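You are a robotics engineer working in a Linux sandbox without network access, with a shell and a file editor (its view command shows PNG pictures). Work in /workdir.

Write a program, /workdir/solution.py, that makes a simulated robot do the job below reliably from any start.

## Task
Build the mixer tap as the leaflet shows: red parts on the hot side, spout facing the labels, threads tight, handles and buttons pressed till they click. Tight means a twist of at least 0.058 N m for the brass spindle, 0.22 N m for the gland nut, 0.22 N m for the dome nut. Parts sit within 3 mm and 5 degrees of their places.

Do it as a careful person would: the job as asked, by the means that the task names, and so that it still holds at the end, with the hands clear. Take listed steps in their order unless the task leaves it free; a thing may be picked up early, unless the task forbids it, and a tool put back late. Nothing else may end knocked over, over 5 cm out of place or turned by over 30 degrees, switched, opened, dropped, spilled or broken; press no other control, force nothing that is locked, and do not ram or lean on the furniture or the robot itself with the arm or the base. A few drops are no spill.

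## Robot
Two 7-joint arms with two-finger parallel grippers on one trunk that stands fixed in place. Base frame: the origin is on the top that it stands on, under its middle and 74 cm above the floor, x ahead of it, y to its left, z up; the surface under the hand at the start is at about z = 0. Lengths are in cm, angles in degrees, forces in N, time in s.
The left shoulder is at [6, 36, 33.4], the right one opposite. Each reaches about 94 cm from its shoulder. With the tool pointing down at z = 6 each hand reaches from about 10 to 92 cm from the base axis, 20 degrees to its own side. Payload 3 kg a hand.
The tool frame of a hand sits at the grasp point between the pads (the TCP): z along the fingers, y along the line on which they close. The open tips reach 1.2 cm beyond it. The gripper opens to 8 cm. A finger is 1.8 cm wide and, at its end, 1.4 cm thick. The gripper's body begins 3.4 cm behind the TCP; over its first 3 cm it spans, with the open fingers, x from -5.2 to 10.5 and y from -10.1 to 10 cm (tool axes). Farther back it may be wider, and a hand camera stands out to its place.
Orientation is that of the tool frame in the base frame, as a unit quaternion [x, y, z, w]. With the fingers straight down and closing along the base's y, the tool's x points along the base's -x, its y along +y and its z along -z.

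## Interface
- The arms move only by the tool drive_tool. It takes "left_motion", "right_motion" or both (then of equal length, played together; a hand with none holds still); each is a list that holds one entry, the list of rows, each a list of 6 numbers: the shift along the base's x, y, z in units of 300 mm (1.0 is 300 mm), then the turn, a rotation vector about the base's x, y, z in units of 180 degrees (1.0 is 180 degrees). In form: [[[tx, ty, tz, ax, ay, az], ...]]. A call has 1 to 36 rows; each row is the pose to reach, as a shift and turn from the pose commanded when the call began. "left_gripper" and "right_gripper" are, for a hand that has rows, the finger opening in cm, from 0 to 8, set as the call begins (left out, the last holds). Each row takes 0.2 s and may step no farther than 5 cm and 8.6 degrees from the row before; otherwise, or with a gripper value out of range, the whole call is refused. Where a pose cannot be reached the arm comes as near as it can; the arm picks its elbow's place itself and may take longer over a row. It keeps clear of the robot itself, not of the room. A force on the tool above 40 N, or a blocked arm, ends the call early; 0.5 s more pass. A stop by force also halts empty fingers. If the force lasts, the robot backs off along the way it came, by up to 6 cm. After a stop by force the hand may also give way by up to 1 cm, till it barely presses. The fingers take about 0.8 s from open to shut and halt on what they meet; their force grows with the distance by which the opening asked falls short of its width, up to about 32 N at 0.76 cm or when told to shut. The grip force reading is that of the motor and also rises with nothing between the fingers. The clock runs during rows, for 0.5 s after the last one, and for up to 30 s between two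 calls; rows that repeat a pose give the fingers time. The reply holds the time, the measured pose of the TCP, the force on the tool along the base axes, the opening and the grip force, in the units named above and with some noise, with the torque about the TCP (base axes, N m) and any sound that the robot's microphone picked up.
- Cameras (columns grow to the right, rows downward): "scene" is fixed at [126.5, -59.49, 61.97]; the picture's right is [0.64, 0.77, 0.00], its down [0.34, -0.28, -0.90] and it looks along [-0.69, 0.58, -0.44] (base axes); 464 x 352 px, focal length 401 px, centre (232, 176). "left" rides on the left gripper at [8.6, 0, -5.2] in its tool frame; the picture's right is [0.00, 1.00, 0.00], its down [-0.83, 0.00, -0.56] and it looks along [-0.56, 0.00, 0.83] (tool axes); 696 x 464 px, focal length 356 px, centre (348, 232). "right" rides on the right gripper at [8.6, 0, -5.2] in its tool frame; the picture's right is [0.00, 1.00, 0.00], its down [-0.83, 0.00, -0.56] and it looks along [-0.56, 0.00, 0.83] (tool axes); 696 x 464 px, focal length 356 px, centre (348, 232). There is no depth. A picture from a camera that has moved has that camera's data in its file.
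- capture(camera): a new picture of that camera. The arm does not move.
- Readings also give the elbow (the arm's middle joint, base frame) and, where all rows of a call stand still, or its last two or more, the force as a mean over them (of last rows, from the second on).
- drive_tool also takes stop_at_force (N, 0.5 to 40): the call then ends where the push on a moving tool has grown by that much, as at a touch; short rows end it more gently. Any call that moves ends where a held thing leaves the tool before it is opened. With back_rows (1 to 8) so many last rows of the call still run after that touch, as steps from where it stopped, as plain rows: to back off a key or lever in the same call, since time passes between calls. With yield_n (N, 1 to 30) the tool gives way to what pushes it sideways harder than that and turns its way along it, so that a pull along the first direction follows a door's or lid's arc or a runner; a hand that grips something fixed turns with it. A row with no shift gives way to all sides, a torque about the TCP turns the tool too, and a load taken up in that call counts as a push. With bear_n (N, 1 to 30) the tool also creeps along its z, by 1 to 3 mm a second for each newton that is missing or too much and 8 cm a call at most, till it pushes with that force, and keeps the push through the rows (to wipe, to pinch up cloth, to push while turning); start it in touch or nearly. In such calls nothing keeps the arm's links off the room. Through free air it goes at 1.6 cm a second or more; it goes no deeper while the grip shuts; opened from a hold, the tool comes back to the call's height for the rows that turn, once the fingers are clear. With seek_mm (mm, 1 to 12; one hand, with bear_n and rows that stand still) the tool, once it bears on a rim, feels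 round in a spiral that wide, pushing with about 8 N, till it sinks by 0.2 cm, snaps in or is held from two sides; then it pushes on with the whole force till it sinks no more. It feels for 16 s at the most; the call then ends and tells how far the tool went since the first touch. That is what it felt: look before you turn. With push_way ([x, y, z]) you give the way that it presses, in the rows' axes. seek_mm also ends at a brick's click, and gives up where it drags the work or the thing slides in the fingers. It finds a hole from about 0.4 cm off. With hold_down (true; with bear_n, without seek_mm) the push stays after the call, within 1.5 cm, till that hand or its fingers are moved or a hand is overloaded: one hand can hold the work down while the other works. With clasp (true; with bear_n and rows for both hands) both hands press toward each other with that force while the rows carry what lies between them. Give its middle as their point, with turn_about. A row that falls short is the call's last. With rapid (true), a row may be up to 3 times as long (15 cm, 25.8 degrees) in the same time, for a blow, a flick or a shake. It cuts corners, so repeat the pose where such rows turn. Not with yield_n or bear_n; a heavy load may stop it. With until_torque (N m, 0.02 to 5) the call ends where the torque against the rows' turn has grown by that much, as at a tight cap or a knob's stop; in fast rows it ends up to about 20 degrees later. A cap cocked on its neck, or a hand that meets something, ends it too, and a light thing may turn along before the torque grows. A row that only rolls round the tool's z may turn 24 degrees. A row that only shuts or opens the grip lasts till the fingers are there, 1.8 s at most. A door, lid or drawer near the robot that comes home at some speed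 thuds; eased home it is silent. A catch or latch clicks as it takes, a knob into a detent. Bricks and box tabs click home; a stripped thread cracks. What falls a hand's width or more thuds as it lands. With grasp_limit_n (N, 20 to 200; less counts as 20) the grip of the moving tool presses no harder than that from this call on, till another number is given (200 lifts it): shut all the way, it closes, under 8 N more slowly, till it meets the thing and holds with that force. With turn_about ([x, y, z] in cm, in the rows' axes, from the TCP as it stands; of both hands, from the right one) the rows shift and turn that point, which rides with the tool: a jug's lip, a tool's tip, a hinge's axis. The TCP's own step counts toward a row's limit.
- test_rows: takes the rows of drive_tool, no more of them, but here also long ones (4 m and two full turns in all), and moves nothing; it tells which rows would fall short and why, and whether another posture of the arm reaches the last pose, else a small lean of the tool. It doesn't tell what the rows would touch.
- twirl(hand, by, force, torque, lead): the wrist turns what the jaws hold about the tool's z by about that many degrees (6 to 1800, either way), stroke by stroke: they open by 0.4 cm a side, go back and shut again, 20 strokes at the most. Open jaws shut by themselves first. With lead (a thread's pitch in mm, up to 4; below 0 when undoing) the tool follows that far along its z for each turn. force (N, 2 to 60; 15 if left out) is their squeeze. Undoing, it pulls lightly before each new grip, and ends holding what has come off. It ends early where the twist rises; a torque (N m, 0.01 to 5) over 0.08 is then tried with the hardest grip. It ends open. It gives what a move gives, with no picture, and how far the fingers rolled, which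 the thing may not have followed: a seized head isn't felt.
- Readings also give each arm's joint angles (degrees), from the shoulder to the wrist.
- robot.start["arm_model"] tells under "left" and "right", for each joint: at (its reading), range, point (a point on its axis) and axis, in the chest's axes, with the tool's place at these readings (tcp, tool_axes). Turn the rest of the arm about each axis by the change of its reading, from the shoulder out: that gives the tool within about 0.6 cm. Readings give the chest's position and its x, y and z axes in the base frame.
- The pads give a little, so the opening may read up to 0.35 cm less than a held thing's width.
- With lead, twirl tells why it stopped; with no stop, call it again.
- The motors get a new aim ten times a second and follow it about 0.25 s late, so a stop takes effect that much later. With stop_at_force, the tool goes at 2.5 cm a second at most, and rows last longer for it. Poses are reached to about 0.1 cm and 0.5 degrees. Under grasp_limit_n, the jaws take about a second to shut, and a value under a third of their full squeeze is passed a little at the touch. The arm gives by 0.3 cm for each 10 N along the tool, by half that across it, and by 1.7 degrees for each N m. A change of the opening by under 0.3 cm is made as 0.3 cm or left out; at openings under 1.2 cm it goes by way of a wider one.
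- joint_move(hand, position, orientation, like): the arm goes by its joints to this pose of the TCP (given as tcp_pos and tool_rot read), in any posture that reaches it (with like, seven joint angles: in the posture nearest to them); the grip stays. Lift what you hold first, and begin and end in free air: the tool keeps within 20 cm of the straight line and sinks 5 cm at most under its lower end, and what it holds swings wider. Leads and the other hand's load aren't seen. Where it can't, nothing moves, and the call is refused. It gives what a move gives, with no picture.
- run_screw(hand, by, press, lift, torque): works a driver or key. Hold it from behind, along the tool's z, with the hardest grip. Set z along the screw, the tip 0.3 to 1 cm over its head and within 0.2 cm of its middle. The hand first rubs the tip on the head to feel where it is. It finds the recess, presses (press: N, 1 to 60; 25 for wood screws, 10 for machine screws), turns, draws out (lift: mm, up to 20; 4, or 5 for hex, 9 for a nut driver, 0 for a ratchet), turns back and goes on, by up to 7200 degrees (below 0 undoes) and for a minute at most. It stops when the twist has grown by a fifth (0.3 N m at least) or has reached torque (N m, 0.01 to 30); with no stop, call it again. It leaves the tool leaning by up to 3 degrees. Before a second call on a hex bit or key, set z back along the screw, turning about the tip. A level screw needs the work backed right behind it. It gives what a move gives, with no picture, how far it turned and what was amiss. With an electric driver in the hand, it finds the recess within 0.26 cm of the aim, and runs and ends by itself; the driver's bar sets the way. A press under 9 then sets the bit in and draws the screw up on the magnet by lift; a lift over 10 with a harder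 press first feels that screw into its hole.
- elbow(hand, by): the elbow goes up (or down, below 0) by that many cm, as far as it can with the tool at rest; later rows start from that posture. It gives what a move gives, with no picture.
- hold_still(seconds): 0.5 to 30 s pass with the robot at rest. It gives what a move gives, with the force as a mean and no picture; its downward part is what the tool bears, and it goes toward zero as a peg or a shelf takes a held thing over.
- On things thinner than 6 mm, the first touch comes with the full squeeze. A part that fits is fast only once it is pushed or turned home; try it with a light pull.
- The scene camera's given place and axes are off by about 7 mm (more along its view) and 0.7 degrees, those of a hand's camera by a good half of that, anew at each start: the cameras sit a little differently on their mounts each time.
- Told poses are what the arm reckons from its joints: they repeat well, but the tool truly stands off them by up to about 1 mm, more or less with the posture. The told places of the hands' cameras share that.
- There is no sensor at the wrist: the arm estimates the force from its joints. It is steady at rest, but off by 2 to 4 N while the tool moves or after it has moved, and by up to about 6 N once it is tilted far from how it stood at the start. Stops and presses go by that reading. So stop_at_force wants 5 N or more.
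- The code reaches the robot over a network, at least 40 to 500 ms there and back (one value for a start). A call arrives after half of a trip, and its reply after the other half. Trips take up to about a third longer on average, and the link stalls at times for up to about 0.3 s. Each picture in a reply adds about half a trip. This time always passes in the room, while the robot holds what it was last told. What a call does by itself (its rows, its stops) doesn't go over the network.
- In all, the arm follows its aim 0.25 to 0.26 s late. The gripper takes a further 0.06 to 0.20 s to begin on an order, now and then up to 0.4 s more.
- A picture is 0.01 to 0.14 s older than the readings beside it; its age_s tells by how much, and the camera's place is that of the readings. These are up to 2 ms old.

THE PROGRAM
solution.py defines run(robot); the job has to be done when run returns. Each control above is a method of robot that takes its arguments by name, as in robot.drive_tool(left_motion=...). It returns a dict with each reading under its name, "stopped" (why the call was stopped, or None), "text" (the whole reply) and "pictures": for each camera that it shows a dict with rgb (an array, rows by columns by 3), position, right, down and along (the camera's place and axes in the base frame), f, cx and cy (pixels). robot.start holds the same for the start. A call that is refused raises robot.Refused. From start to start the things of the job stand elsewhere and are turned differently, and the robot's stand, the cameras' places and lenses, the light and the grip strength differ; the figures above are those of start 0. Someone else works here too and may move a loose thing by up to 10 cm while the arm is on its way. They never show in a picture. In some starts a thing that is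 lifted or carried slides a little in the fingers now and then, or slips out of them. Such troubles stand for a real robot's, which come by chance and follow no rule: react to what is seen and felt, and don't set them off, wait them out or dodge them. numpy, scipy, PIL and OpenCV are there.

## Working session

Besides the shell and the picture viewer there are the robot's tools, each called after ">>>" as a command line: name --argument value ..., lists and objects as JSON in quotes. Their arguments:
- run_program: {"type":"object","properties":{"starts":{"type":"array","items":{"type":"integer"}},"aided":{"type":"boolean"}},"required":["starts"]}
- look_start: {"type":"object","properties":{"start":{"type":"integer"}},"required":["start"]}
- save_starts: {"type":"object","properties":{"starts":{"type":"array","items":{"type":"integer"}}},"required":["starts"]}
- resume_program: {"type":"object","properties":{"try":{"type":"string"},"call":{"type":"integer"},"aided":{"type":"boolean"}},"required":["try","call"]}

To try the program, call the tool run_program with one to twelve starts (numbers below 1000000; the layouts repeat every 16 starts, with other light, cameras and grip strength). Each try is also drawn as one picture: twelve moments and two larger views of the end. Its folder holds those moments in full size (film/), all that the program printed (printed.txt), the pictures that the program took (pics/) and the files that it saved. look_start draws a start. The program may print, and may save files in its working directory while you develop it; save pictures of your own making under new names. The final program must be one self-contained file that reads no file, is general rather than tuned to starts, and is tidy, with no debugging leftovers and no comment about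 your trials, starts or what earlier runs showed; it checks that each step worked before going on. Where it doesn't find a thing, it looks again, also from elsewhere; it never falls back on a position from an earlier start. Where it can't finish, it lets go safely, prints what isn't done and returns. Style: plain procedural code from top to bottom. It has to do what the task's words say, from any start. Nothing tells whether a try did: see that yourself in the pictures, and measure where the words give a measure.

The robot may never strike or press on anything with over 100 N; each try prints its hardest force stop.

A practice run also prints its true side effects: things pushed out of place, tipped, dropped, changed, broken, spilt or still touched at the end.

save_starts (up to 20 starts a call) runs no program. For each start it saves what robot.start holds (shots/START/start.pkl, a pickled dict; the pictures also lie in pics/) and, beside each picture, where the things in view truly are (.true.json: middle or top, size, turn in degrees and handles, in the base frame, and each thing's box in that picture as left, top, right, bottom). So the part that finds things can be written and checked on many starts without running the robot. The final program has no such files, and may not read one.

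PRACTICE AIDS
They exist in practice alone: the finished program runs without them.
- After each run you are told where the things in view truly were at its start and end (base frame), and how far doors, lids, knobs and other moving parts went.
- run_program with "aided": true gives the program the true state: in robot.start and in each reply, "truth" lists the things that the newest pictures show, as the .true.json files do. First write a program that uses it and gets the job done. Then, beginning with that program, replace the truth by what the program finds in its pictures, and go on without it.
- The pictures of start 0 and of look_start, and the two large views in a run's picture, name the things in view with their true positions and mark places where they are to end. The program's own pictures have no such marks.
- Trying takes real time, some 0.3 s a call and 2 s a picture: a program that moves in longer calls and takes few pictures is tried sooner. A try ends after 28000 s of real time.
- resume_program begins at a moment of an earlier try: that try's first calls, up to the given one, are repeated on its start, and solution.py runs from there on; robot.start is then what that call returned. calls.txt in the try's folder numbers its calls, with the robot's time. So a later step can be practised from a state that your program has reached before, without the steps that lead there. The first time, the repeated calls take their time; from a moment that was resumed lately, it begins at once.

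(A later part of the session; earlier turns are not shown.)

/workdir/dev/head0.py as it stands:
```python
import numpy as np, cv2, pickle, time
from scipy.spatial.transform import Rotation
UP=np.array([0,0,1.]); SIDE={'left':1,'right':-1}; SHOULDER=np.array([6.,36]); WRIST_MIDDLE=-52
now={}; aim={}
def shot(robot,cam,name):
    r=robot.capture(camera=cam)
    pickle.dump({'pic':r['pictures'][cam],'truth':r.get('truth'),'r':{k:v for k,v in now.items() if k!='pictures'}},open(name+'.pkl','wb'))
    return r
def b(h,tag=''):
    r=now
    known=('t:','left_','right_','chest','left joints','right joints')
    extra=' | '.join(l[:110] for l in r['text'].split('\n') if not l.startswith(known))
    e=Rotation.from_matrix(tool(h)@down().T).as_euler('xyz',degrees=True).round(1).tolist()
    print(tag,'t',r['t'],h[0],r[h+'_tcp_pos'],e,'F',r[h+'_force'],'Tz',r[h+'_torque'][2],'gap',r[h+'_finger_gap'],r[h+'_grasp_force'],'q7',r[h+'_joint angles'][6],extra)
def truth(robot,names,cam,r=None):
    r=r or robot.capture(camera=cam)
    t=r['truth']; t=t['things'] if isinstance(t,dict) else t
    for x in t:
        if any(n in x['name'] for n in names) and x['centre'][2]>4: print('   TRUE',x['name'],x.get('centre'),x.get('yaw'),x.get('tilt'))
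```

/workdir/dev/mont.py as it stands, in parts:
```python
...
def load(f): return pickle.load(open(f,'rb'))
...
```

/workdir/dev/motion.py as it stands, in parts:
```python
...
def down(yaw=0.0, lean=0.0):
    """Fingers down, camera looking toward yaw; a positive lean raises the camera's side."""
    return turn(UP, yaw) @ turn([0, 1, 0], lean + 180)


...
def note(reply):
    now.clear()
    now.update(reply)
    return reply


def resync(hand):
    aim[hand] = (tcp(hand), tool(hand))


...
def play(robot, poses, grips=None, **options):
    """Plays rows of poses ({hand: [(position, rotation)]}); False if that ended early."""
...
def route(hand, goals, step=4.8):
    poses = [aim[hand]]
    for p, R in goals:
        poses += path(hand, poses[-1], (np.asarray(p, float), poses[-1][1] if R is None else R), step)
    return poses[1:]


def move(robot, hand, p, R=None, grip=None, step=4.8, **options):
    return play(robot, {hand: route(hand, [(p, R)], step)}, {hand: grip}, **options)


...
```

```bash
cd /workdir; cat dev/vis0.py dev/m1.py dev/m2.py dev/mont.py
```

```text
import numpy as np, cv2
from scipy.spatial.transform import Rotation as Rot
from scipy.optimize import least_squares

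def unit(v):
    v=np.asarray(v,float)
    return v/(np.linalg.norm(v,axis=-1,keepdims=True)+1e-12)
PITCH=np.radians(34.22)
MOUNT_R=np.array([[0,-np.cos(PITCH),-np.sin(PITCH)],[1,0,0],[0,-np.sin(PITCH),np.cos(PITCH)]])
MOUNT_T=np.array([8.635,0,-5.205])
def make_view(pic,bias=np.zeros(3),gap=8):
    R=Rot.from_matrix(np.c_[pic['right'],pic['down'],pic['along']]).as_matrix()@MOUNT_R.T
    return dict(img=pic['rgb'].astype(np.float32),f=pic['f'],c=np.array([pic['cx']-.5,pic['cy']-.5]),toolR=R,tcp=pic['position']-bias-R@MOUNT_T,gap=gap)
def camera(v,cal):
    return v['toolR']@MOUNT_R@Rot.from_rotvec(cal[:3]).as_matrix(), v['tcp']+v['toolR']@(MOUNT_T+cal[3:6])
def project(v,cal,P):
    R,o=camera(v,cal)
    q=(P-o)@R
    return q[...,:2]/q[...,2:]*v['f']+v['c']
def inside(prof,P):
    r=np.hypot(P[...,0],P[...,1]);h=P[...,2]
    res=np.zeros(r.shape,bool)
    for (r0,h0),(r1,h1) in zip(prof,np.roll(prof,-1,0)):
        if h0!=h1: res^=((h0>h)!=(h1>h))&(r<r0+(h-h0)*(r1-r0)/(h1-h0))
    return res
def outline(prof,eye,step=0.1):
    """returns per-point (vertex index float, theta), tangents"""
    prof=np.asarray(prof,float); sharp=prof[:,2]; pr=prof[:,:2]
    n=len(pr); I=[];TH=[];T=[]
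    rho=np.hypot(eye[0],eye[1]);phi=np.arctan2(eye[1],eye[0])
    def facing(k,th):
        d=pr[(k+1)%n]-pr[k%n]
        return -(d[1]*(rho*np.cos(th-phi)-pr[k%n][0])-d[0]*(eye[2]-pr[k%n][1]))
    for k in range(n):
        r,h=pr[k]
        if r>0 and sharp[k]>=0:
            th=np.linspace(0,2*np.pi,max(12,int(2*np.pi*r/step)),endpoint=False)
            if not sharp[k]: th=th[facing(k,th)*facing(k-1,th)<0]
            I.append(np.full(len(th),float(k)));TH.append(th);T.append(np.c_[-np.sin(th),np.cos(th),0*th])
        d=pr[(k+1)%n]-pr[k]
        if d[1]<0 and r>0 and sharp[k]>-2:
            c=(r+d[0]/d[1]*(eye[2]-h))/rho
            if abs(c)<1:
                m=max(1,int(np.hypot(*d)/step))
                for t in (phi+np.arccos(c),phi-np.arccos(c)):
                    I.append(k+(np.arange(m)+.5)/m);TH.append(np.full(m,t));T.append(np.tile(unit([d[0]*np.cos(t),d[0]*np.sin(t),d[1]]),(m,1)))
    I,TH,T=np.concatenate(I),np.concatenate(TH),np.vstack(T)
    P=points(prof,I,TH)
    ray=P[:,None]+unit(eye-P)[:,None]*np.arange(.08,5,.08)[:,None]
    k=ray.copy(); rr=np.hypot(k[...,0],k[...,1]); k[...,:2]*=(1+0.015/(rr+1e-6))[...,None]
    ok=~(inside(pr,ray)&inside(pr,k)).any(1)
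    return I[ok],TH[ok],T[ok]
def points(prof,I,TH):
    pr=np.asarray(prof,float)[:,:2]; pr=np.vstack([pr,pr[:1]]); x=np.arange(len(pr))
    r=np.interp(I,x,pr[:,0]);h=np.interp(I,x,pr[:,1])
    return np.c_[r*np.cos(TH),r*np.sin(TH),h]
def sample(img,uv):
    uv=uv.astype(np.float32)
    return cv2.remap(img,uv[...,0],uv[...,1],cv2.INTER_LINEAR,borderMode=cv2.BORDER_REPLICATE)
def find_edges(v,uv,nrm,reach):
    s=np.arange(-reach-1,reach+1.01,.5)
    c=sample(v['img'],uv[:,None]+nrm[:,None]*s[:,None])
    g=np.linalg.norm(c[:,2:]-c[:,:-2],axis=2)/(c.mean((1,2))[:,None]+25); s=s[1:-1]
    g=cv2.GaussianBlur(g,(5,1),1.0)
    peak=(g[:,1:-1]>=g[:,:-2])&(g[:,1:-1]>g[:,2:])
    sc=peak*np.minimum(g[:,1:-1],.4)*np.exp(-(s[1:-1]/reach)**2*1.5)
    k=sc.argmax(1)+1; i=np.arange(len(k))
    a,b,c=g[i,k-1],g[i,k],g[i,k+1]
    off=s[k]+.25*np.clip((a-c)/np.minimum(a-2*b+c,-1e-6),-1,1)
    w=np.clip((b-.04)/.15,0,1)*peak.any(1)
    return uv+nrm*off[:,None],w
def axis_frame(a):
    a=unit(a); x=unit(np.cross([0.01,1,0.02],a) if abs(a[1])<.9 else np.cross([1,0,0],a))
    return np.c_[x,np.cross(a,x),a]
def general_fit(views,build,x0,reaches=(8,5,3,2,2),prior=None):
    """build(x)->(cal,[(prof,pos,R,view idxs)])"""
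    x=np.array(x0,float)
    for reach in reaches:
        cal,items=build(x); obs=[]
        for j,(prof,p,R,vs) in enumerate(items):
            for i in vs:
                v=views[i]; o=camera(v,cal)[1]
                I,TH,T=outline(prof,(o-p)@R)
                P=points(prof,I,TH)@R.T+p
                uv=project(v,cal,P); t=unit(project(v,cal,P+.01*T@R.T)-uv); nrm=t[:,::-1]*[1,-1]
                e,w=find_edges(v,uv,nrm,reach)
                w=w*(uv[:,0]>3)*(uv[:,0]<692)*(uv[:,1]>3)*(uv[:,1]<v.get('vmax',330))
                obs.append((j,i,I,TH,e,nrm,w))
        def res(x):
            cal,items=build(x); r=[]
            for j,i,I,TH,e,nrm,w in obs:
                prof,p,R,_=items[j]
                r.append(w*((project(views[i],cal,points(prof,I,TH)@R.T+p)-e)*nrm).sum(1))
            if prior is not None: r.append((x-x0)/prior)
            return np.concatenate(r)
        s=least_squares(res,x,loss='cauchy',f_scale=reach/5,max_nfev=8); x=s.x
    return x,s
def draw(v,cal,items,scale=4,half=90,centre=None):
    cs=project(v,cal,centre if centre is not None else items[0][1]+items[0][2][:,2]*np.asarray(items[0][0])[:,1].mean()).round()
    M=np.array([[scale,0,-(cs[0]-half)*scale],[0,scale,-(cs[1]-half)*scale]],float)
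    im=cv2.warpAffine((255*(v['img'][:,:,::-1]/255)**.7).astype(np.uint8),M,(int(2*half*scale),)*2,flags=cv2.INTER_CUBIC)
    for prof,p,R,*_ in items:
        I,TH,T=outline(prof,(camera(v,cal)[1]-p)@R,.15)
        for u in project(v,cal,points(prof,I,TH)@R.T+p):
            u=M@[*u,1]; cv2.circle(im,(int(round(u[0]*4)),int(round(u[1]*4))),4,(255,0,255),-1,shift=2)
    return im
def grid(t,cols,out):
    t=list(t)
    while len(t)%cols: t.append(np.zeros_like(t[0]))
    cv2.imwrite(out,np.vstack([np.hstack(t[i:i+cols]) for i in range(0,len(t),cols)]))

def tensor(v):
    if 'E' not in v:
        im=cv2.GaussianBlur(v['img'],(0,0),1.0)
        b=cv2.GaussianBlur(v['img'].mean(2),(0,0),4)[...,None]+25
        gx=cv2.Sobel(im,cv2.CV_32F,1,0,scale=1/8)/b; gy=cv2.Sobel(im,cv2.CV_32F,0,1,scale=1/8)/b
        xx,xy,yy=(gx*gx).sum(2),(gx*gy).sum(2),(gy*gy).sum(2)
        v['E']=np.dstack([xx-yy,2*xy])/(xx+yy+.06**2)[...,None]
    return v['E']
def shift_search(v,uv,nrm,reach):
    E=tensor(v)
    g=np.mgrid[-reach:reach+1,-reach:reach+1].reshape(2,-1).T
    e=sample(E,uv[None]+g[:,None])
    d=np.c_[nrm[:,0]**2-nrm[:,1]**2,2*nrm[:,0]*nrm[:,1]]
    sc=(e*d).sum(2).mean(1)
    return g[sc.argmax()],sc.max()
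def coarse_fit(views,build,x0,reach,prior):
    cal,items=build(np.array(x0,float)); obs=[]
    for j,(prof,p,R,vs) in enumerate(items):
        for i in vs:
            v=views[i]; o=camera(v,cal)[1]
            I,TH,T=outline(prof,(o-p)@R)
            P=points(prof,I,TH)@R.T+p
            uv=project(v,cal,P); c=uv.mean(0)
            if not (20<c[0]<676 and 20<c[1]<320): continue
            t=unit(project(v,cal,P+.01*T@R.T)-uv); nrm=t[:,::-1]*[1,-1]
            d,sc=shift_search(v,uv,nrm,reach)
            q=(P.mean(0)-p)@R
            obs.append((j,i,q,project(v,cal,P.mean(0))+d,sc))
    def res(x):
        cal,items=build(x)
        return np.concatenate([project(views[i],cal,items[j][1]+items[j][2]@q)-e for j,i,q,e,sc in obs]+[(x-x0)/prior])
    s=least_squares(res,x0,loss='soft_l1')
    s=least_squares(res,s.x,loss='cauchy')
    return s.x,s
import sys; sys.path.insert(0,'dev')
from vis0 import *
import pickle,glob
bias=np.array([0.018,0.011,-0.09])
names='004_start0/hot_a 004_start0/hot_t 004_start0/hot_c 004_start0/hot_b 004_start0/post_a 004_start0/post_t 004_start0/post_c 004_start0/cold_a 004_start0/cold_t 004_start0/cold_c 003_start0/a0 003_start0/a1 003_start0/a9'.split()
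V=[make_view(pickle.load(open(f'runs/{n}.pkl','rb'))['pic'],bias) for n in names]
def build(x):
    cal=x[:6]*[.01,.01,.01,1,1,1]
    ri,ro,rp,rt,hs=x[15:20]
    h1=1.3;rc=1.7;hb=4
    bore=[(ri,0,1),(ro,0,1),(ro,-h1,-2),(rc,-h1,-2),(rc,-3,-2),(0,-3,-2),(0,-2.5,-2),(ri,-2.5,-2)]
    post=[(0,0,1),(rt,0,1),(rt,-hs,-2),(rp,-hs,0),(rp,-hb,-2),(0,-hb,-2)]
    I=np.eye(3); a=range(len(V))
    return cal,[(bore,x[6:9],I,a),(bore,x[9:12],I,a),(post,x[12:15],I,[i for i in a if i!=3])]
x0=np.array([0,0,0,0,-.1,-.3, 50,-11,7.5, 50,9,7.5, 50,-1,10.8, 1.05,1.33,1.05,.7,1])
pr=np.array([1]*6+[3]*9+[.03]*5)
x,s=coarse_fit(V,build,x0,30,pr); print(x.round(3),s.fun.round(1))
x,s=coarse_fit(V,build,x,8,pr); print(x.round(3))
x,s=general_fit(V,build,x,(4,3,3,2,2),prior=pr*3)
print(x.round(3),np.median(abs(s.fun[s.fun!=0])))
cal,items=build(x)
grid([draw(V[i],cal,items,3,70,items[j][1]-[0,0,1]) for i,j in ((0,0),(1,0),(3,0),(4,2),(5,2),(7,1),(11,1),(12,2))],4,'v/a.png')
import sys; sys.path.insert(0,'dev')
from vis0 import *
import pickle,glob
np.set_printoptions(suppress=True,linewidth=200)
bias=np.array([0.018,0.011,-0.09])
cal=np.array([-0.00111,0.00116,-0.0014,0.44,-0.189,-0.371])
def L(n): return make_view(pickle.load(open(f'runs/004_start0/{n}.pkl','rb'))['pic'],bias)
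out=[]
def go(names,p,mk,d0,axis=None):
    V=[L(n) for n in names]
    def build(x):
        R=np.eye(3) if axis is None else Rot.from_rotvec([x[-2]*.1,0,x[-1]*.1]).as_matrix()@axis_frame(axis)
        return cal,[(mk(*x[3:3+len(d0)]),x[:3],R,range(len(V)))]
    x0=np.r_[p,d0,[] if axis is None else [0,0]]; pr=np.r_[.3,.3,.02 if axis is None else .3,[.05]*len(d0),[] if axis is None else [1,1]]
    x,s=general_fit(V,build,x0,(6,4,3,2,2),prior=pr)
    print(names[0],x.round(2))
    c,it=build(x)
    for v in V[:2]: out.append(draw(v,cal,it,2.4,85))
go(['valve_a','valve_b'],[53.9,-28.5,.9],lambda a,b,c,d,e:[(0,3.2,1),(d-.05,3.2,1),(d,3.1,-1),(d,e,-1),(c,e,1),(c,b,-1),(a,b,1),(a,0,1),(0,0,1)],[.9,.4,.55,.25,.48])
go(['blue_a','blue_b'],[47.4,-27.7,.9],lambda a,b,c,d,e:[(0,e,0),(a*.4,e-(e-b)*.16,0),(a*.7,e-(e-b)*.49,0),(a,b,1),(a,c,1),(d,c,-1),(d,0,1),(0,0,1)],[1.1,1.25,.55,.62,1.5])
go(['gland_a','gland_b'],[54.5,-34.5,.9],lambda a,b,c,d,e:[(a,e,1),(b,e,1),(c,d,1),(c,0,1),(a,0,1)],[.65,1.4,1.8,1.8,2.2])
go(['pack_a','pack_b'],[59.5,-35,1.9],lambda a,b,c,d,e:[(a,e,1),(b,e,1),(c,d,1),(c,0,1),(a,0,1)],[.65,.85,1.15,.15,.8])
go(['seal_a','seal_b'],[67,-35,1.9],lambda a,b,e:[(a,e,1),(b,e,1),(b,0,1),(a,0,1)],[1.15,1.75,.5])
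go(['wash_a','wash_b'],[67,-28.5,2.1],lambda a,b,e:[(a,e,1),(b,e,1),(b,0,1),(a,0,1)],[.62,1.2,.2])
go(['hand_a','hand_b'],[64,-23.3,.9],lambda a,b,c,d,e,f,g,h:[(a,e,1),(b,e,1),(h,d,-1),(c,d,1),(c,f,1),(h,f,-1),(g,0,1),(a,0,1)],[.72,1.7,2.3,2.7,3.4,.7,1.6,2.1])
a=np.array([np.cos(np.radians(78)),np.sin(np.radians(78)),-.1])
go(['spin_a','spin_b'],np.array([43.5,-34.1,1.7])-2.9*a,lambda a,b,c,d,e,f:[(0,f,1),(a-.08,f,1),(a,f-.08,-1),(a,e,-1),(b,e,1),(b,d,-1),(c,d,1),(c,.08,-1),(c-.08,0,1),(0,0,1)],[.48,.56,.95,1.65,4.8,5.8],a)
grid(out,4,'v/a.png')
import pickle,cv2,numpy as np,sys
def load(f): return pickle.load(open(f,'rb'))
def mont(d,names,out,half=70,scale=3,cols=4,c=(348,232)):
    t=[]
    for n in names:
        im=load(f'{d}/{n}.pkl')['pic']['rgb'][:,:,::-1]
        im=np.pad(im,((200,200),(200,200),(0,0)))
        x=im[200+c[1]-half:200+c[1]+half,200+c[0]-half:200+c[0]+half]
        x=cv2.resize(x,None,fx=scale,fy=scale,interpolation=cv2.INTER_CUBIC).copy()
        cv2.putText(x,n,(3,14),0,0.5,(0,255,255),1)
        t.append(x)
    while len(t)%cols: t.append(np.zeros_like(t[0]))
    cv2.imwrite(out,np.vstack([np.hstack(t[i:i+cols]) for i in range(0,len(t),cols)]))
```

View /workdir/start0/pics/000_scene.png

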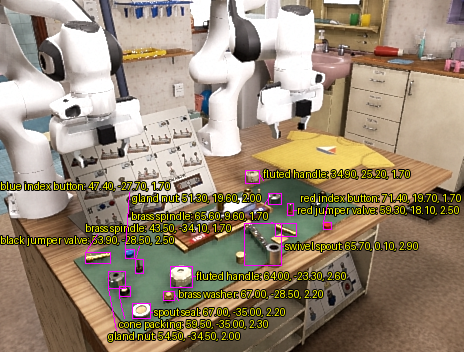

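```bash
cd /workdir; ls shots/0 shots/0/pics runs/003_start0 runs/004_start0 runs/011_start0; cat shots/0/pics/000_scene.true.json | head -c 5000; tail -30 runs/011_start0/printed.txt
```

```text
runs/003_start0:
a0.pkl
a1.pkl
a10.pkl
a2.pkl
a3.pkl
a4.pkl
a5.pkl
a6.pkl
a7.pkl
a8.pkl
a9.pkl
calls.txt
film
film.png
pics
printed.txt
s.pkl
solution.py

runs/004_start0:
blue_a.pkl
blue_b.pkl
calls.txt
cold_a.pkl
cold_c.pkl
cold_t.pkl
dome_a.pkl
dome_b.pkl
film
film.png
gland_a.pkl
gland_b.pkl
hand_a.pkl
hand_b.pkl
hot_a.pkl
hot_b.pkl
hot_c.pkl
hot_t.pkl
pack_a.pkl
pack_b.pkl
pics
post_a.pkl
post_c.pkl
post_t.pkl
printed.txt
seal_a.pkl
seal_b.pkl
solution.py
spin2_a.pkl
spin2_b.pkl
spin2_c.pkl
spin_a.pkl
spin_b.pkl
spout_a.pkl
spout_b.pkl
valve_a.pkl
valve_b.pkl
wash_a.pkl
wash_b.pkl

runs/011_start0:
b_done.pkl
b_held.pkl
calls.txt
film
film.png
g_done.pkl
h_done.pkl
h_held.pkl
pics
printed.txt
solution.py

shots/0:
pics
start.pkl

shots/0/pics:
000_left.json
000_left.png
000_left.true.json
000_right.json
000_right.png
000_right.true.json
000_scene.json
000_scene.png
000_scene.true.json
{"time_s": 0.0, "things": [{"name": "red jumper valve", "centre": [59.3, 18.1, 2.5], "size": [1.9, 1.9, 3.2], "yaw": -21.0, "tilt": 0, "foot_top_z": [0.9, 4.1], "box": [287, 203, 293, 215]}, {"name": "brass washer", "centre": [67.0, -28.5, 2.2], "size": [2.5, 2.4, 0.2], "yaw": 90.0, "tilt": 0, "foot_top_z": [2.1, 2.3], "box": [163, 291, 174, 300]}, {"name": "cone packing", "centre": [59.5, -35.0, 2.3], "size": [2.4, 2.3, 0.8], "yaw": 90.0, "tilt": 0, "foot_top_z": [1.9, 2.7], "box": [119, 286, 130, 296]}, {"name": "black jumper valve", "centre": [53.9, -28.5, 2.5], "size": [1.9, 1.9, 3.2], "yaw": 155.0, "tilt": 0, "foot_top_z": [0.9, 4.1], "box": [135, 259, 143, 273]}, {"name": "brass washer",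 "centre": [67.0, 26.5, 2.2], "size": [2.5, 2.4, 0.2], "yaw": 90.0, "tilt": 0, "foot_top_z": [2.1, 2.3]}, {"name": "cone packing", "centre": [59.5, 33.0, 2.3], "size": [2.4, 2.3, 0.8], "yaw": 90.0, "tilt": 0, "foot_top_z": [1.9, 2.7]}, {"name": "spout seal", "centre": [67.0, -35.0, 2.2], "size": [3.6, 3.5, 0.5], "yaw": 90.0, "tilt": 0, "foot_top_z": [1.9, 2.4], "box": [132, 303, 150, 318]}, {"name": "swivel spout", "centre": [65.7, 0.1, 2.9], "size": [3.6, 16.4, 4.4], "yaw": -105.0, "tilt": 3, "foot_top_z": [0.3, 5.5], "box": [244, 223, 281, 265]}, {"name": "brass spindle", "centre": [43.5, -34.1, 1.7], "size": [1.9, 1.8, 5.8], "yaw": 168.0, "tilt": 96, "foot_top_z": [0.5, 2.9], "box": [85, 252, 110, 263]}, {"name": "gland nut", "centre": [54.5, -34.5, 2.0], "size": [3.8, 3.7, 2.2], "yaw": -150.0, "tilt": 0, "foot_top_z": [0.9, 3.1], "box": [108, 271, 125, 288]}, {"name": "fluted handle", "centre": [64.0, -23.3, 2.6], "size": [4.9, 4.8, 3.4], "yaw": 96.0, "tilt": 0, "foot_top_z": [0.9, 4.3], "box": [170, 266, 192, 287]}, {"name": "red index button", "centre": [71.4, 19.7, 1.7], "size": [2.2, 2.2, 1.5], "yaw": 177.0, "tilt": 0, "foot_top_z": [0.9, 2.4], "box": [323, 222, 331, 229]}, {"name": "brass spindle", "centre": [65.6, 9.6, 1.7], "size": [1.9, 1.8, 5.8], "yaw": 110.0, "tilt": 96, "foot_top_z": [0.5, 2.9], "box": [275, 223, 296, 236]}, {"name": "gland nut", "centre": [51.3, 19.6, 2.0], "size": [3.8, 3.7, 2.2], "yaw": 91.0, "tilt": 0, "foot_top_z": [0.9, 3.1], "box": [268, 193, 281, 204]}, {"name": "fluted handle", "centre": [34.9, 25.2, 1.7], "size": [4.9, 4.8, 3.4], "yaw": -141.0, "tilt": 0, "foot_top_z": [0.0, 3.4], "box": [245, 170, 259, 183]}, {"name": "blue index button", "centre": [47.4, -27.7, 1.7], "size": [2.2, 2.2, 1.5], "yaw": 146.0, "tilt": 0, "foot_top_z":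 [0.9, 2.4], "box": [125, 249, 134, 258]}]}   TRUE gland nut [50.4, -11.2, 8.1] 81.0 0
twirl t 453.9 l [50.5, -11.15, 8.59] [-0.0, -0.3, -177.3] F [-1.0, 0.8, -0.3] Tz 0.2 gap 5.54 0.0 q7 -110.4 fingers rolled: 1.0 | strokes: 2 | stopped: the twist at the wrist rose to the torque asked for
   TRUE gland nut [50.4, -11.2, 8.1] 80.0 0
 t 455.6 l [50.42, -11.16, 18.66] [-0.0, -0.3, -177.3] F [-2.0, 1.3, -0.2] Tz 0.15 gap 5.04 0.1 q7 -114.3 
   TRUE brass spindle [50.4, -11.2, 9.1] -52.0 0
   TRUE gland nut [50.4, -11.2, 8.1] 80.0 0
   TRUE mixer body [50.4, -1.0, 5.9] 90.0 0
grip t 467.0 l [34.9, 25.17, 2.3] [0.0, 0.2, 0.0] F [-1.8, 1.7, 0.3] Tz 0.1 gap 4.81 31.3 q7 64.9 
   TRUE fluted handle [50.5, -11.1, 14.6] -141.0 0
in t 476.2 l [50.42, -11.22, 12.29] [0.1, -0.0, 0.1] F [-1.8, 1.7, 0.9] Tz -0.08 gap 4.81 31.6 q7 70.0 stopped in row 10 (left hand): the force on the tool changed by as much as was asked; the commanded pose now l
   TRUE fluted handle [50.4, -11.2, 11.7] -141.0 0
bear10 t 478.8 l [50.44, -11.23, 12.27] [0.1, -0.1, 0.1] F [-4.6, 5.0, 11.6] Tz -0.03 gap 4.81 31.5 q7 70.0 
   TRUE fluted handle [50.4, -11.2, 11.7] -141.0 0
bear18 t 481.4 l [50.46, -11.23, 12.25] [-0.0, -0.3, 0.1] F [-4.2, 5.2, 17.1] Tz -0.04 gap 4.81 31.8 q7 70.1 
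   TRUE fluted handle [50.5, -11.2, 11.7] -141.0 0
bear28 t 484.1 l [50.46, -11.18, 12.03] [0.1, -0.3, 0.1] F [-6.5, 8.0, 25.8] Tz 0.17 gap 4.83 32.1 q7 70.3 heard: snap
   TRUE fluted handle [50.4, -11.2, 11.6] -141.0 0
   TRUE fluted handle [50.4, -11.2, 11.6] -141.0 0
grip t 493.7 l [71.42, 19.63, 2.45] [-0.0, 0.2, -0.1] F [-2.1, 0.4, 0.1] Tz 0.13 gap 2.08 31.8 q7 36.7 
   TRUE red index button [50.4, -11.2, 15.4] 177.0 0
in t 500.8 l [50.47, -11.21, 14.51] [-0.1, 0.2, -0.1] F [-0.6, 1.2, 0.8] Tz 0.09 gap 2.08 31.4 q7 68.1 stopped in row 8 (left hand): the force on the tool changed by as much as was asked; the commanded pose now li
   TRUE red index button [50.5, -11.2, 13.7] 177.0 0
bear10 t 503.4 l [50.47, -11.22, 14.51] [-0.0, 0.0, -0.1] F [-1.0, 2.5, 10.3] Tz 0.05 gap 2.08 31.9 q7 68.2 
   TRUE red index button [50.5, -11.2, 13.7] 177.0 0
bear18 t 506.1 l [50.48, -11.24, 14.5] [-0.0, 0.0, -0.1] F [-2.4, 4.9, 16.7] Tz 0.02 gap 2.08 32.0 q7 68.2 
   TRUE red index button [50.5, -11.2, 13.7] 177.0 0
bear28 t 508.7 l [50.48, -11.26, 14.5] [0.1, 0.0, -0.2] F [-4.8, 8.2, 27.1] Tz 0.02 gap 2.08 32.6 q7 68.1 
   TRUE red index button [50.5, -11.3, 13.7] 177.0 0
   TRUE red index button [50.4, -11.2, 13.6] 176.0 0
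   TRUE fluted handle [50.4, -11.2, 11.6] -140.0 0
```

```bash
cd /workdir; cat > dev/show.py <<'E'
import pickle,cv2,numpy as np,sys
out=sys.argv[1]; cols=int(sys.argv[2]); t=[]
for f in sys.argv[3:]:
    im=pickle.load(open(f,'rb'))['pic']['rgb'][:,:,::-1].copy() if f.endswith('pkl') else cv2.imread(f)
    cv2.putText(im,f.split('/')[-1][:-4],(3,14),0,0.5,(0,255,255),1); t.append(im)
while len(t)%cols: t.append(np.zeros_like(t[0]))
cv2.imwrite(out,np.vstack([np.hstack(t[i:i+cols]) for i in range(0,len(t),cols)]))
E
python dev/show.py v/a.png 2 runs/004_start0/{spout_a,spout_b,dome_a,post_a}.pkl runs/011_start0/{h_held,b_held}.pkl; cat dev/e3.py | head -60; cat runs/004_start0/solution.py | tail -40
```

```text
def frame(z,x):
    z=np.array(z,float);z/=np.linalg.norm(z);x=np.array(x,float);x-=z*(x@z);x/=np.linalg.norm(x)
    return Rot.from_matrix(np.c_[x,np.cross(z,x),z])
def run(robot):
    note(robot.start)
    move(robot,'left',[55,25,35],down(0))
    move(robot,'right',[55,-25,35],down(0))
    for g in (8,4,2,0):
        move(robot,'right',[55,-25,35],down(0),grip=g); brief('right'); shot(robot,'right','g%d'%g)
    RA=frame([0,1,-1],[0,-1,-1]); RB=frame([0,-1,-1],[0,1,-1])
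    move(robot,'right',[55,-15,32],RA,grip=4); brief('right')
    move(robot,'left',[55,15,32],RB,grip=4); brief('left')
    shot(robot,'scene','s0')
    move(robot,'right',[55,0,32],RA); brief('right')
    for d in (14,10,7,5,4):
        p=np.array([55,0,32])+d*np.array([0,.7071,.7071])
        print(d,robot.test_rows(left_motion=[rows_to('left',p,RB)])['text'])
        r=move(robot,'left',p,RB); brief('left')
        shot(robot,'left','l%d'%d)
    print(r['text'])
    shot(robot,'right','r4');shot(robot,'scene','s1')
    move(robot,'left',[55,15,40],RB)
    RA=frame([0,1,0],[0,0,-1]); RB=frame([0,-1,0],[-1,0,0])
    move(robot,'right',[55,0,35],RA,grip=3); brief('right')
    move(robot,'left',[55,15,35],RB,grip=5); brief('left')
    for d in (14,8,5,2.5):
        p=np.array([55,d,35])
        print(d,robot.test_rows(left_motion=[rows_to('left',p,RB)])['text'])
        r=move(robot,'left',p,RB); brief('left')
        shot(robot,'left','m%d'%d)
    shot(robot,'right','r5');shot(robot,'scene','s2')
    move(robot,'left',[55,15,35],RB)
    # side and end views of the right hand
    move(robot,'right',[55,-5,30],down(0),grip=4)
    move(robot,'left',[55,12,32],frame([0,-1,-.68],[0,.68,-1])); brief('left')
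    move(robot,'left',[55,17,40],frame([0,-1,-.68],[0,.68,-1])); brief('left'); shot(robot,'left','side')
    move(robot,'right',[55,-5,30],down(-90),grip=4); shot(robot,'left','front')
    move(robot,'right',[55,-5,30],down(-45),grip=8); shot(robot,'left','diag')
    return r
def shot(robot,cam,name):
    r=robot.capture(camera=cam)
    p=r['pictures'][cam]
    pickle.dump({'pic':p,'truth':r.get('truth'),'text':r['text'],'r':{k:v for k,v in S['r'].items() if k!='pictures'}},open(name+'.pkl','wb'))
    return p
def brief(h,tag=''):
    r=S['r']
    print(tag,'t',r['t'],'pos',r[h+'_tcp_pos'],'rot',r[h+'_tool_rot'],'F',r[h+'_force'],'T',r[h+'_torque'],'gap',r[h+'_finger_gap'],r[h+'_grasp_force'],'q',r[h+'_joint angles'],'stop',r['stopped'],list(r.get('pictures',{})))
def view(robot,h,p,yaw,tilt,dist,name):
    R=down(yaw,tilt)
    tcp=np.array(p,float)-R.apply(np.array([8.6,0,-5.2])+dist*np.array([-0.562,0,0.827]))
    tcp[2]=max(tcp[2],p[2]+4.5)
    move(robot,h,tcp,R); shot(robot,h,name)
def run(robot):
    note(robot.start)
    move(robot,'left',[50,40,35],down(0))
    h='right'
    for n,p in (('spin',[43.5,-34.1,1.7]),('blue',[47.4,-27.7,1.7]),('valve',[53.9,-28.5,2.5]),('gland',[54.5,-34.5,2]),('pack',[59.5,-35,2.3]),('seal',[67,-35,2.2]),('wash',[67,-28.5,2.2]),('hand',[64,-23.3,2.6])):
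        view(robot,h,p,0,0,13,n+'_a')
        view(robot,h,p,0,-38,14,n+'_b')
    move(robot,h,[55,-20,25],down(0))
    for n,p in (('hot',[50,-11,7.5]),('post',[50,-1,10]),('cold',[50,9,7.5])):
        view(robot,h,p,0,0,15,n+'_a')
        view(robot,h,p,0,30,14,n+'_t')
        view(robot,h,p,0,0,22,n+'_c')
    move(robot,h,[55,-20,25],down(0))
    view(robot,h,[50,-11,6],90,-45,17,'hot_b')
    move(robot,h,[55,-20,25],down(0))
    view(robot,h,[66,0,3],0,0,22,'spout_a')
    view(robot,h,[66,0,3],90,-30,22,'spout_b')
    move(robot,h,[55,-35,30],down(0))
    h='left'
    view(robot,h,[60.5,28,2],0,0,13,'dome_a')
    view(robot,h,[60.5,28,2],0,-38,14,'dome_b')
    view(robot,h,[65.6,9.6,1.7],-90,0,13,'spin2_a')
    view(robot,h,[65.6,9.6,1.7],-90,-38,14,'spin2_b')
    move(robot,h,[60,20,25],down(0))
    view(robot,h,[65.6,9.6,1.7],20,-25,14,'spin2_c')
    move(robot,h,[60,20,25],down(0))
```

View /workdir/v/a.png

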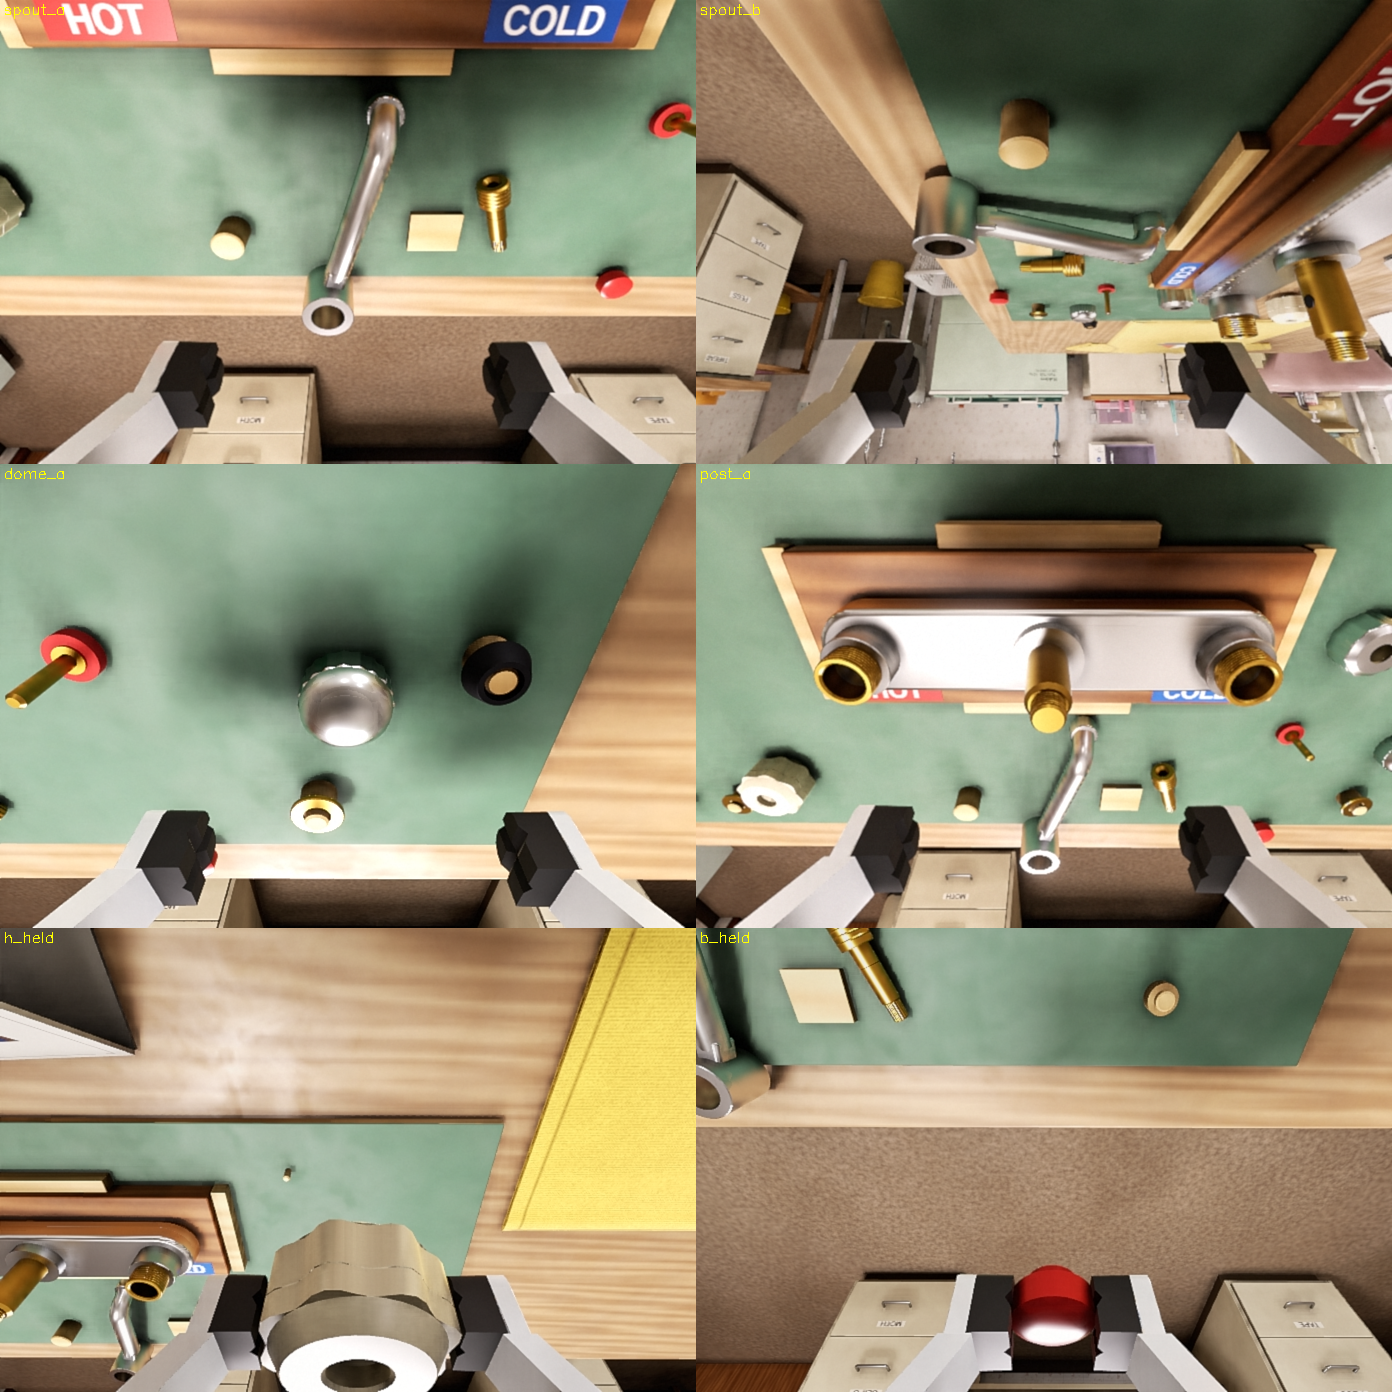

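```bash
cd /workdir; cat > dev/e10.py <<'E'
PITCH=np.radians(34.22)
MOUNT=np.array([8.635,0,-5.205]); SIGHT=np.array([-np.sin(PITCH),0,np.cos(PITCH)])
def look_pose(p,yaw,lean,dist):
    R=down(yaw,lean); return np.asarray(p,float)-R@(MOUNT+dist*SIGHT),R
def both(robot,goals):
    play(robot,{h:route(h,g) for h,g in goals.items()})
def run(robot):
    note(robot.start); resync('left'); resync('right')
    pickle.dump(dict(robot.start),open('start.pkl','wb'))
    k=0
    for x,yr,yl in ((50,-40,5),(67,-40,5),(67,-18,27),(50,-18,27)):
        both(robot,{'right':[look_pose([x,yr,1],0,34,29)],'left':[look_pose([x,yl,1],0,34,29)]})
        b('left');b('right')
        shot(robot,'right','sr%d'%k); r=shot(robot,'left','sl%d'%k); k+=1
        t=r['truth']; t=t['things'] if isinstance(t,dict) else t
        for q in t:
            if q['name']=='mixer body': Y=q['centre'][1]
    for h,o in (('right','left'),('left','right')):
        s=SIDE[h]
        both(robot,{o:[([50,-s*42+Y,28],down(0))]})
        for k,(yaw,lean,d) in enumerate(((0,34,19),(0,0,21),(-90*s,0,21),(-180*s,0,20),(-120*s,34,21))):
            move(robot,h,*look_pose([50.5,Y,9],yaw,lean,d)); b(h); shot(robot,h,'c%s%d'%(h[0],k))
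E
cat dev/head0.py dev/motion.py dev/e10.py > solution.py
```

```text
(no output)
```

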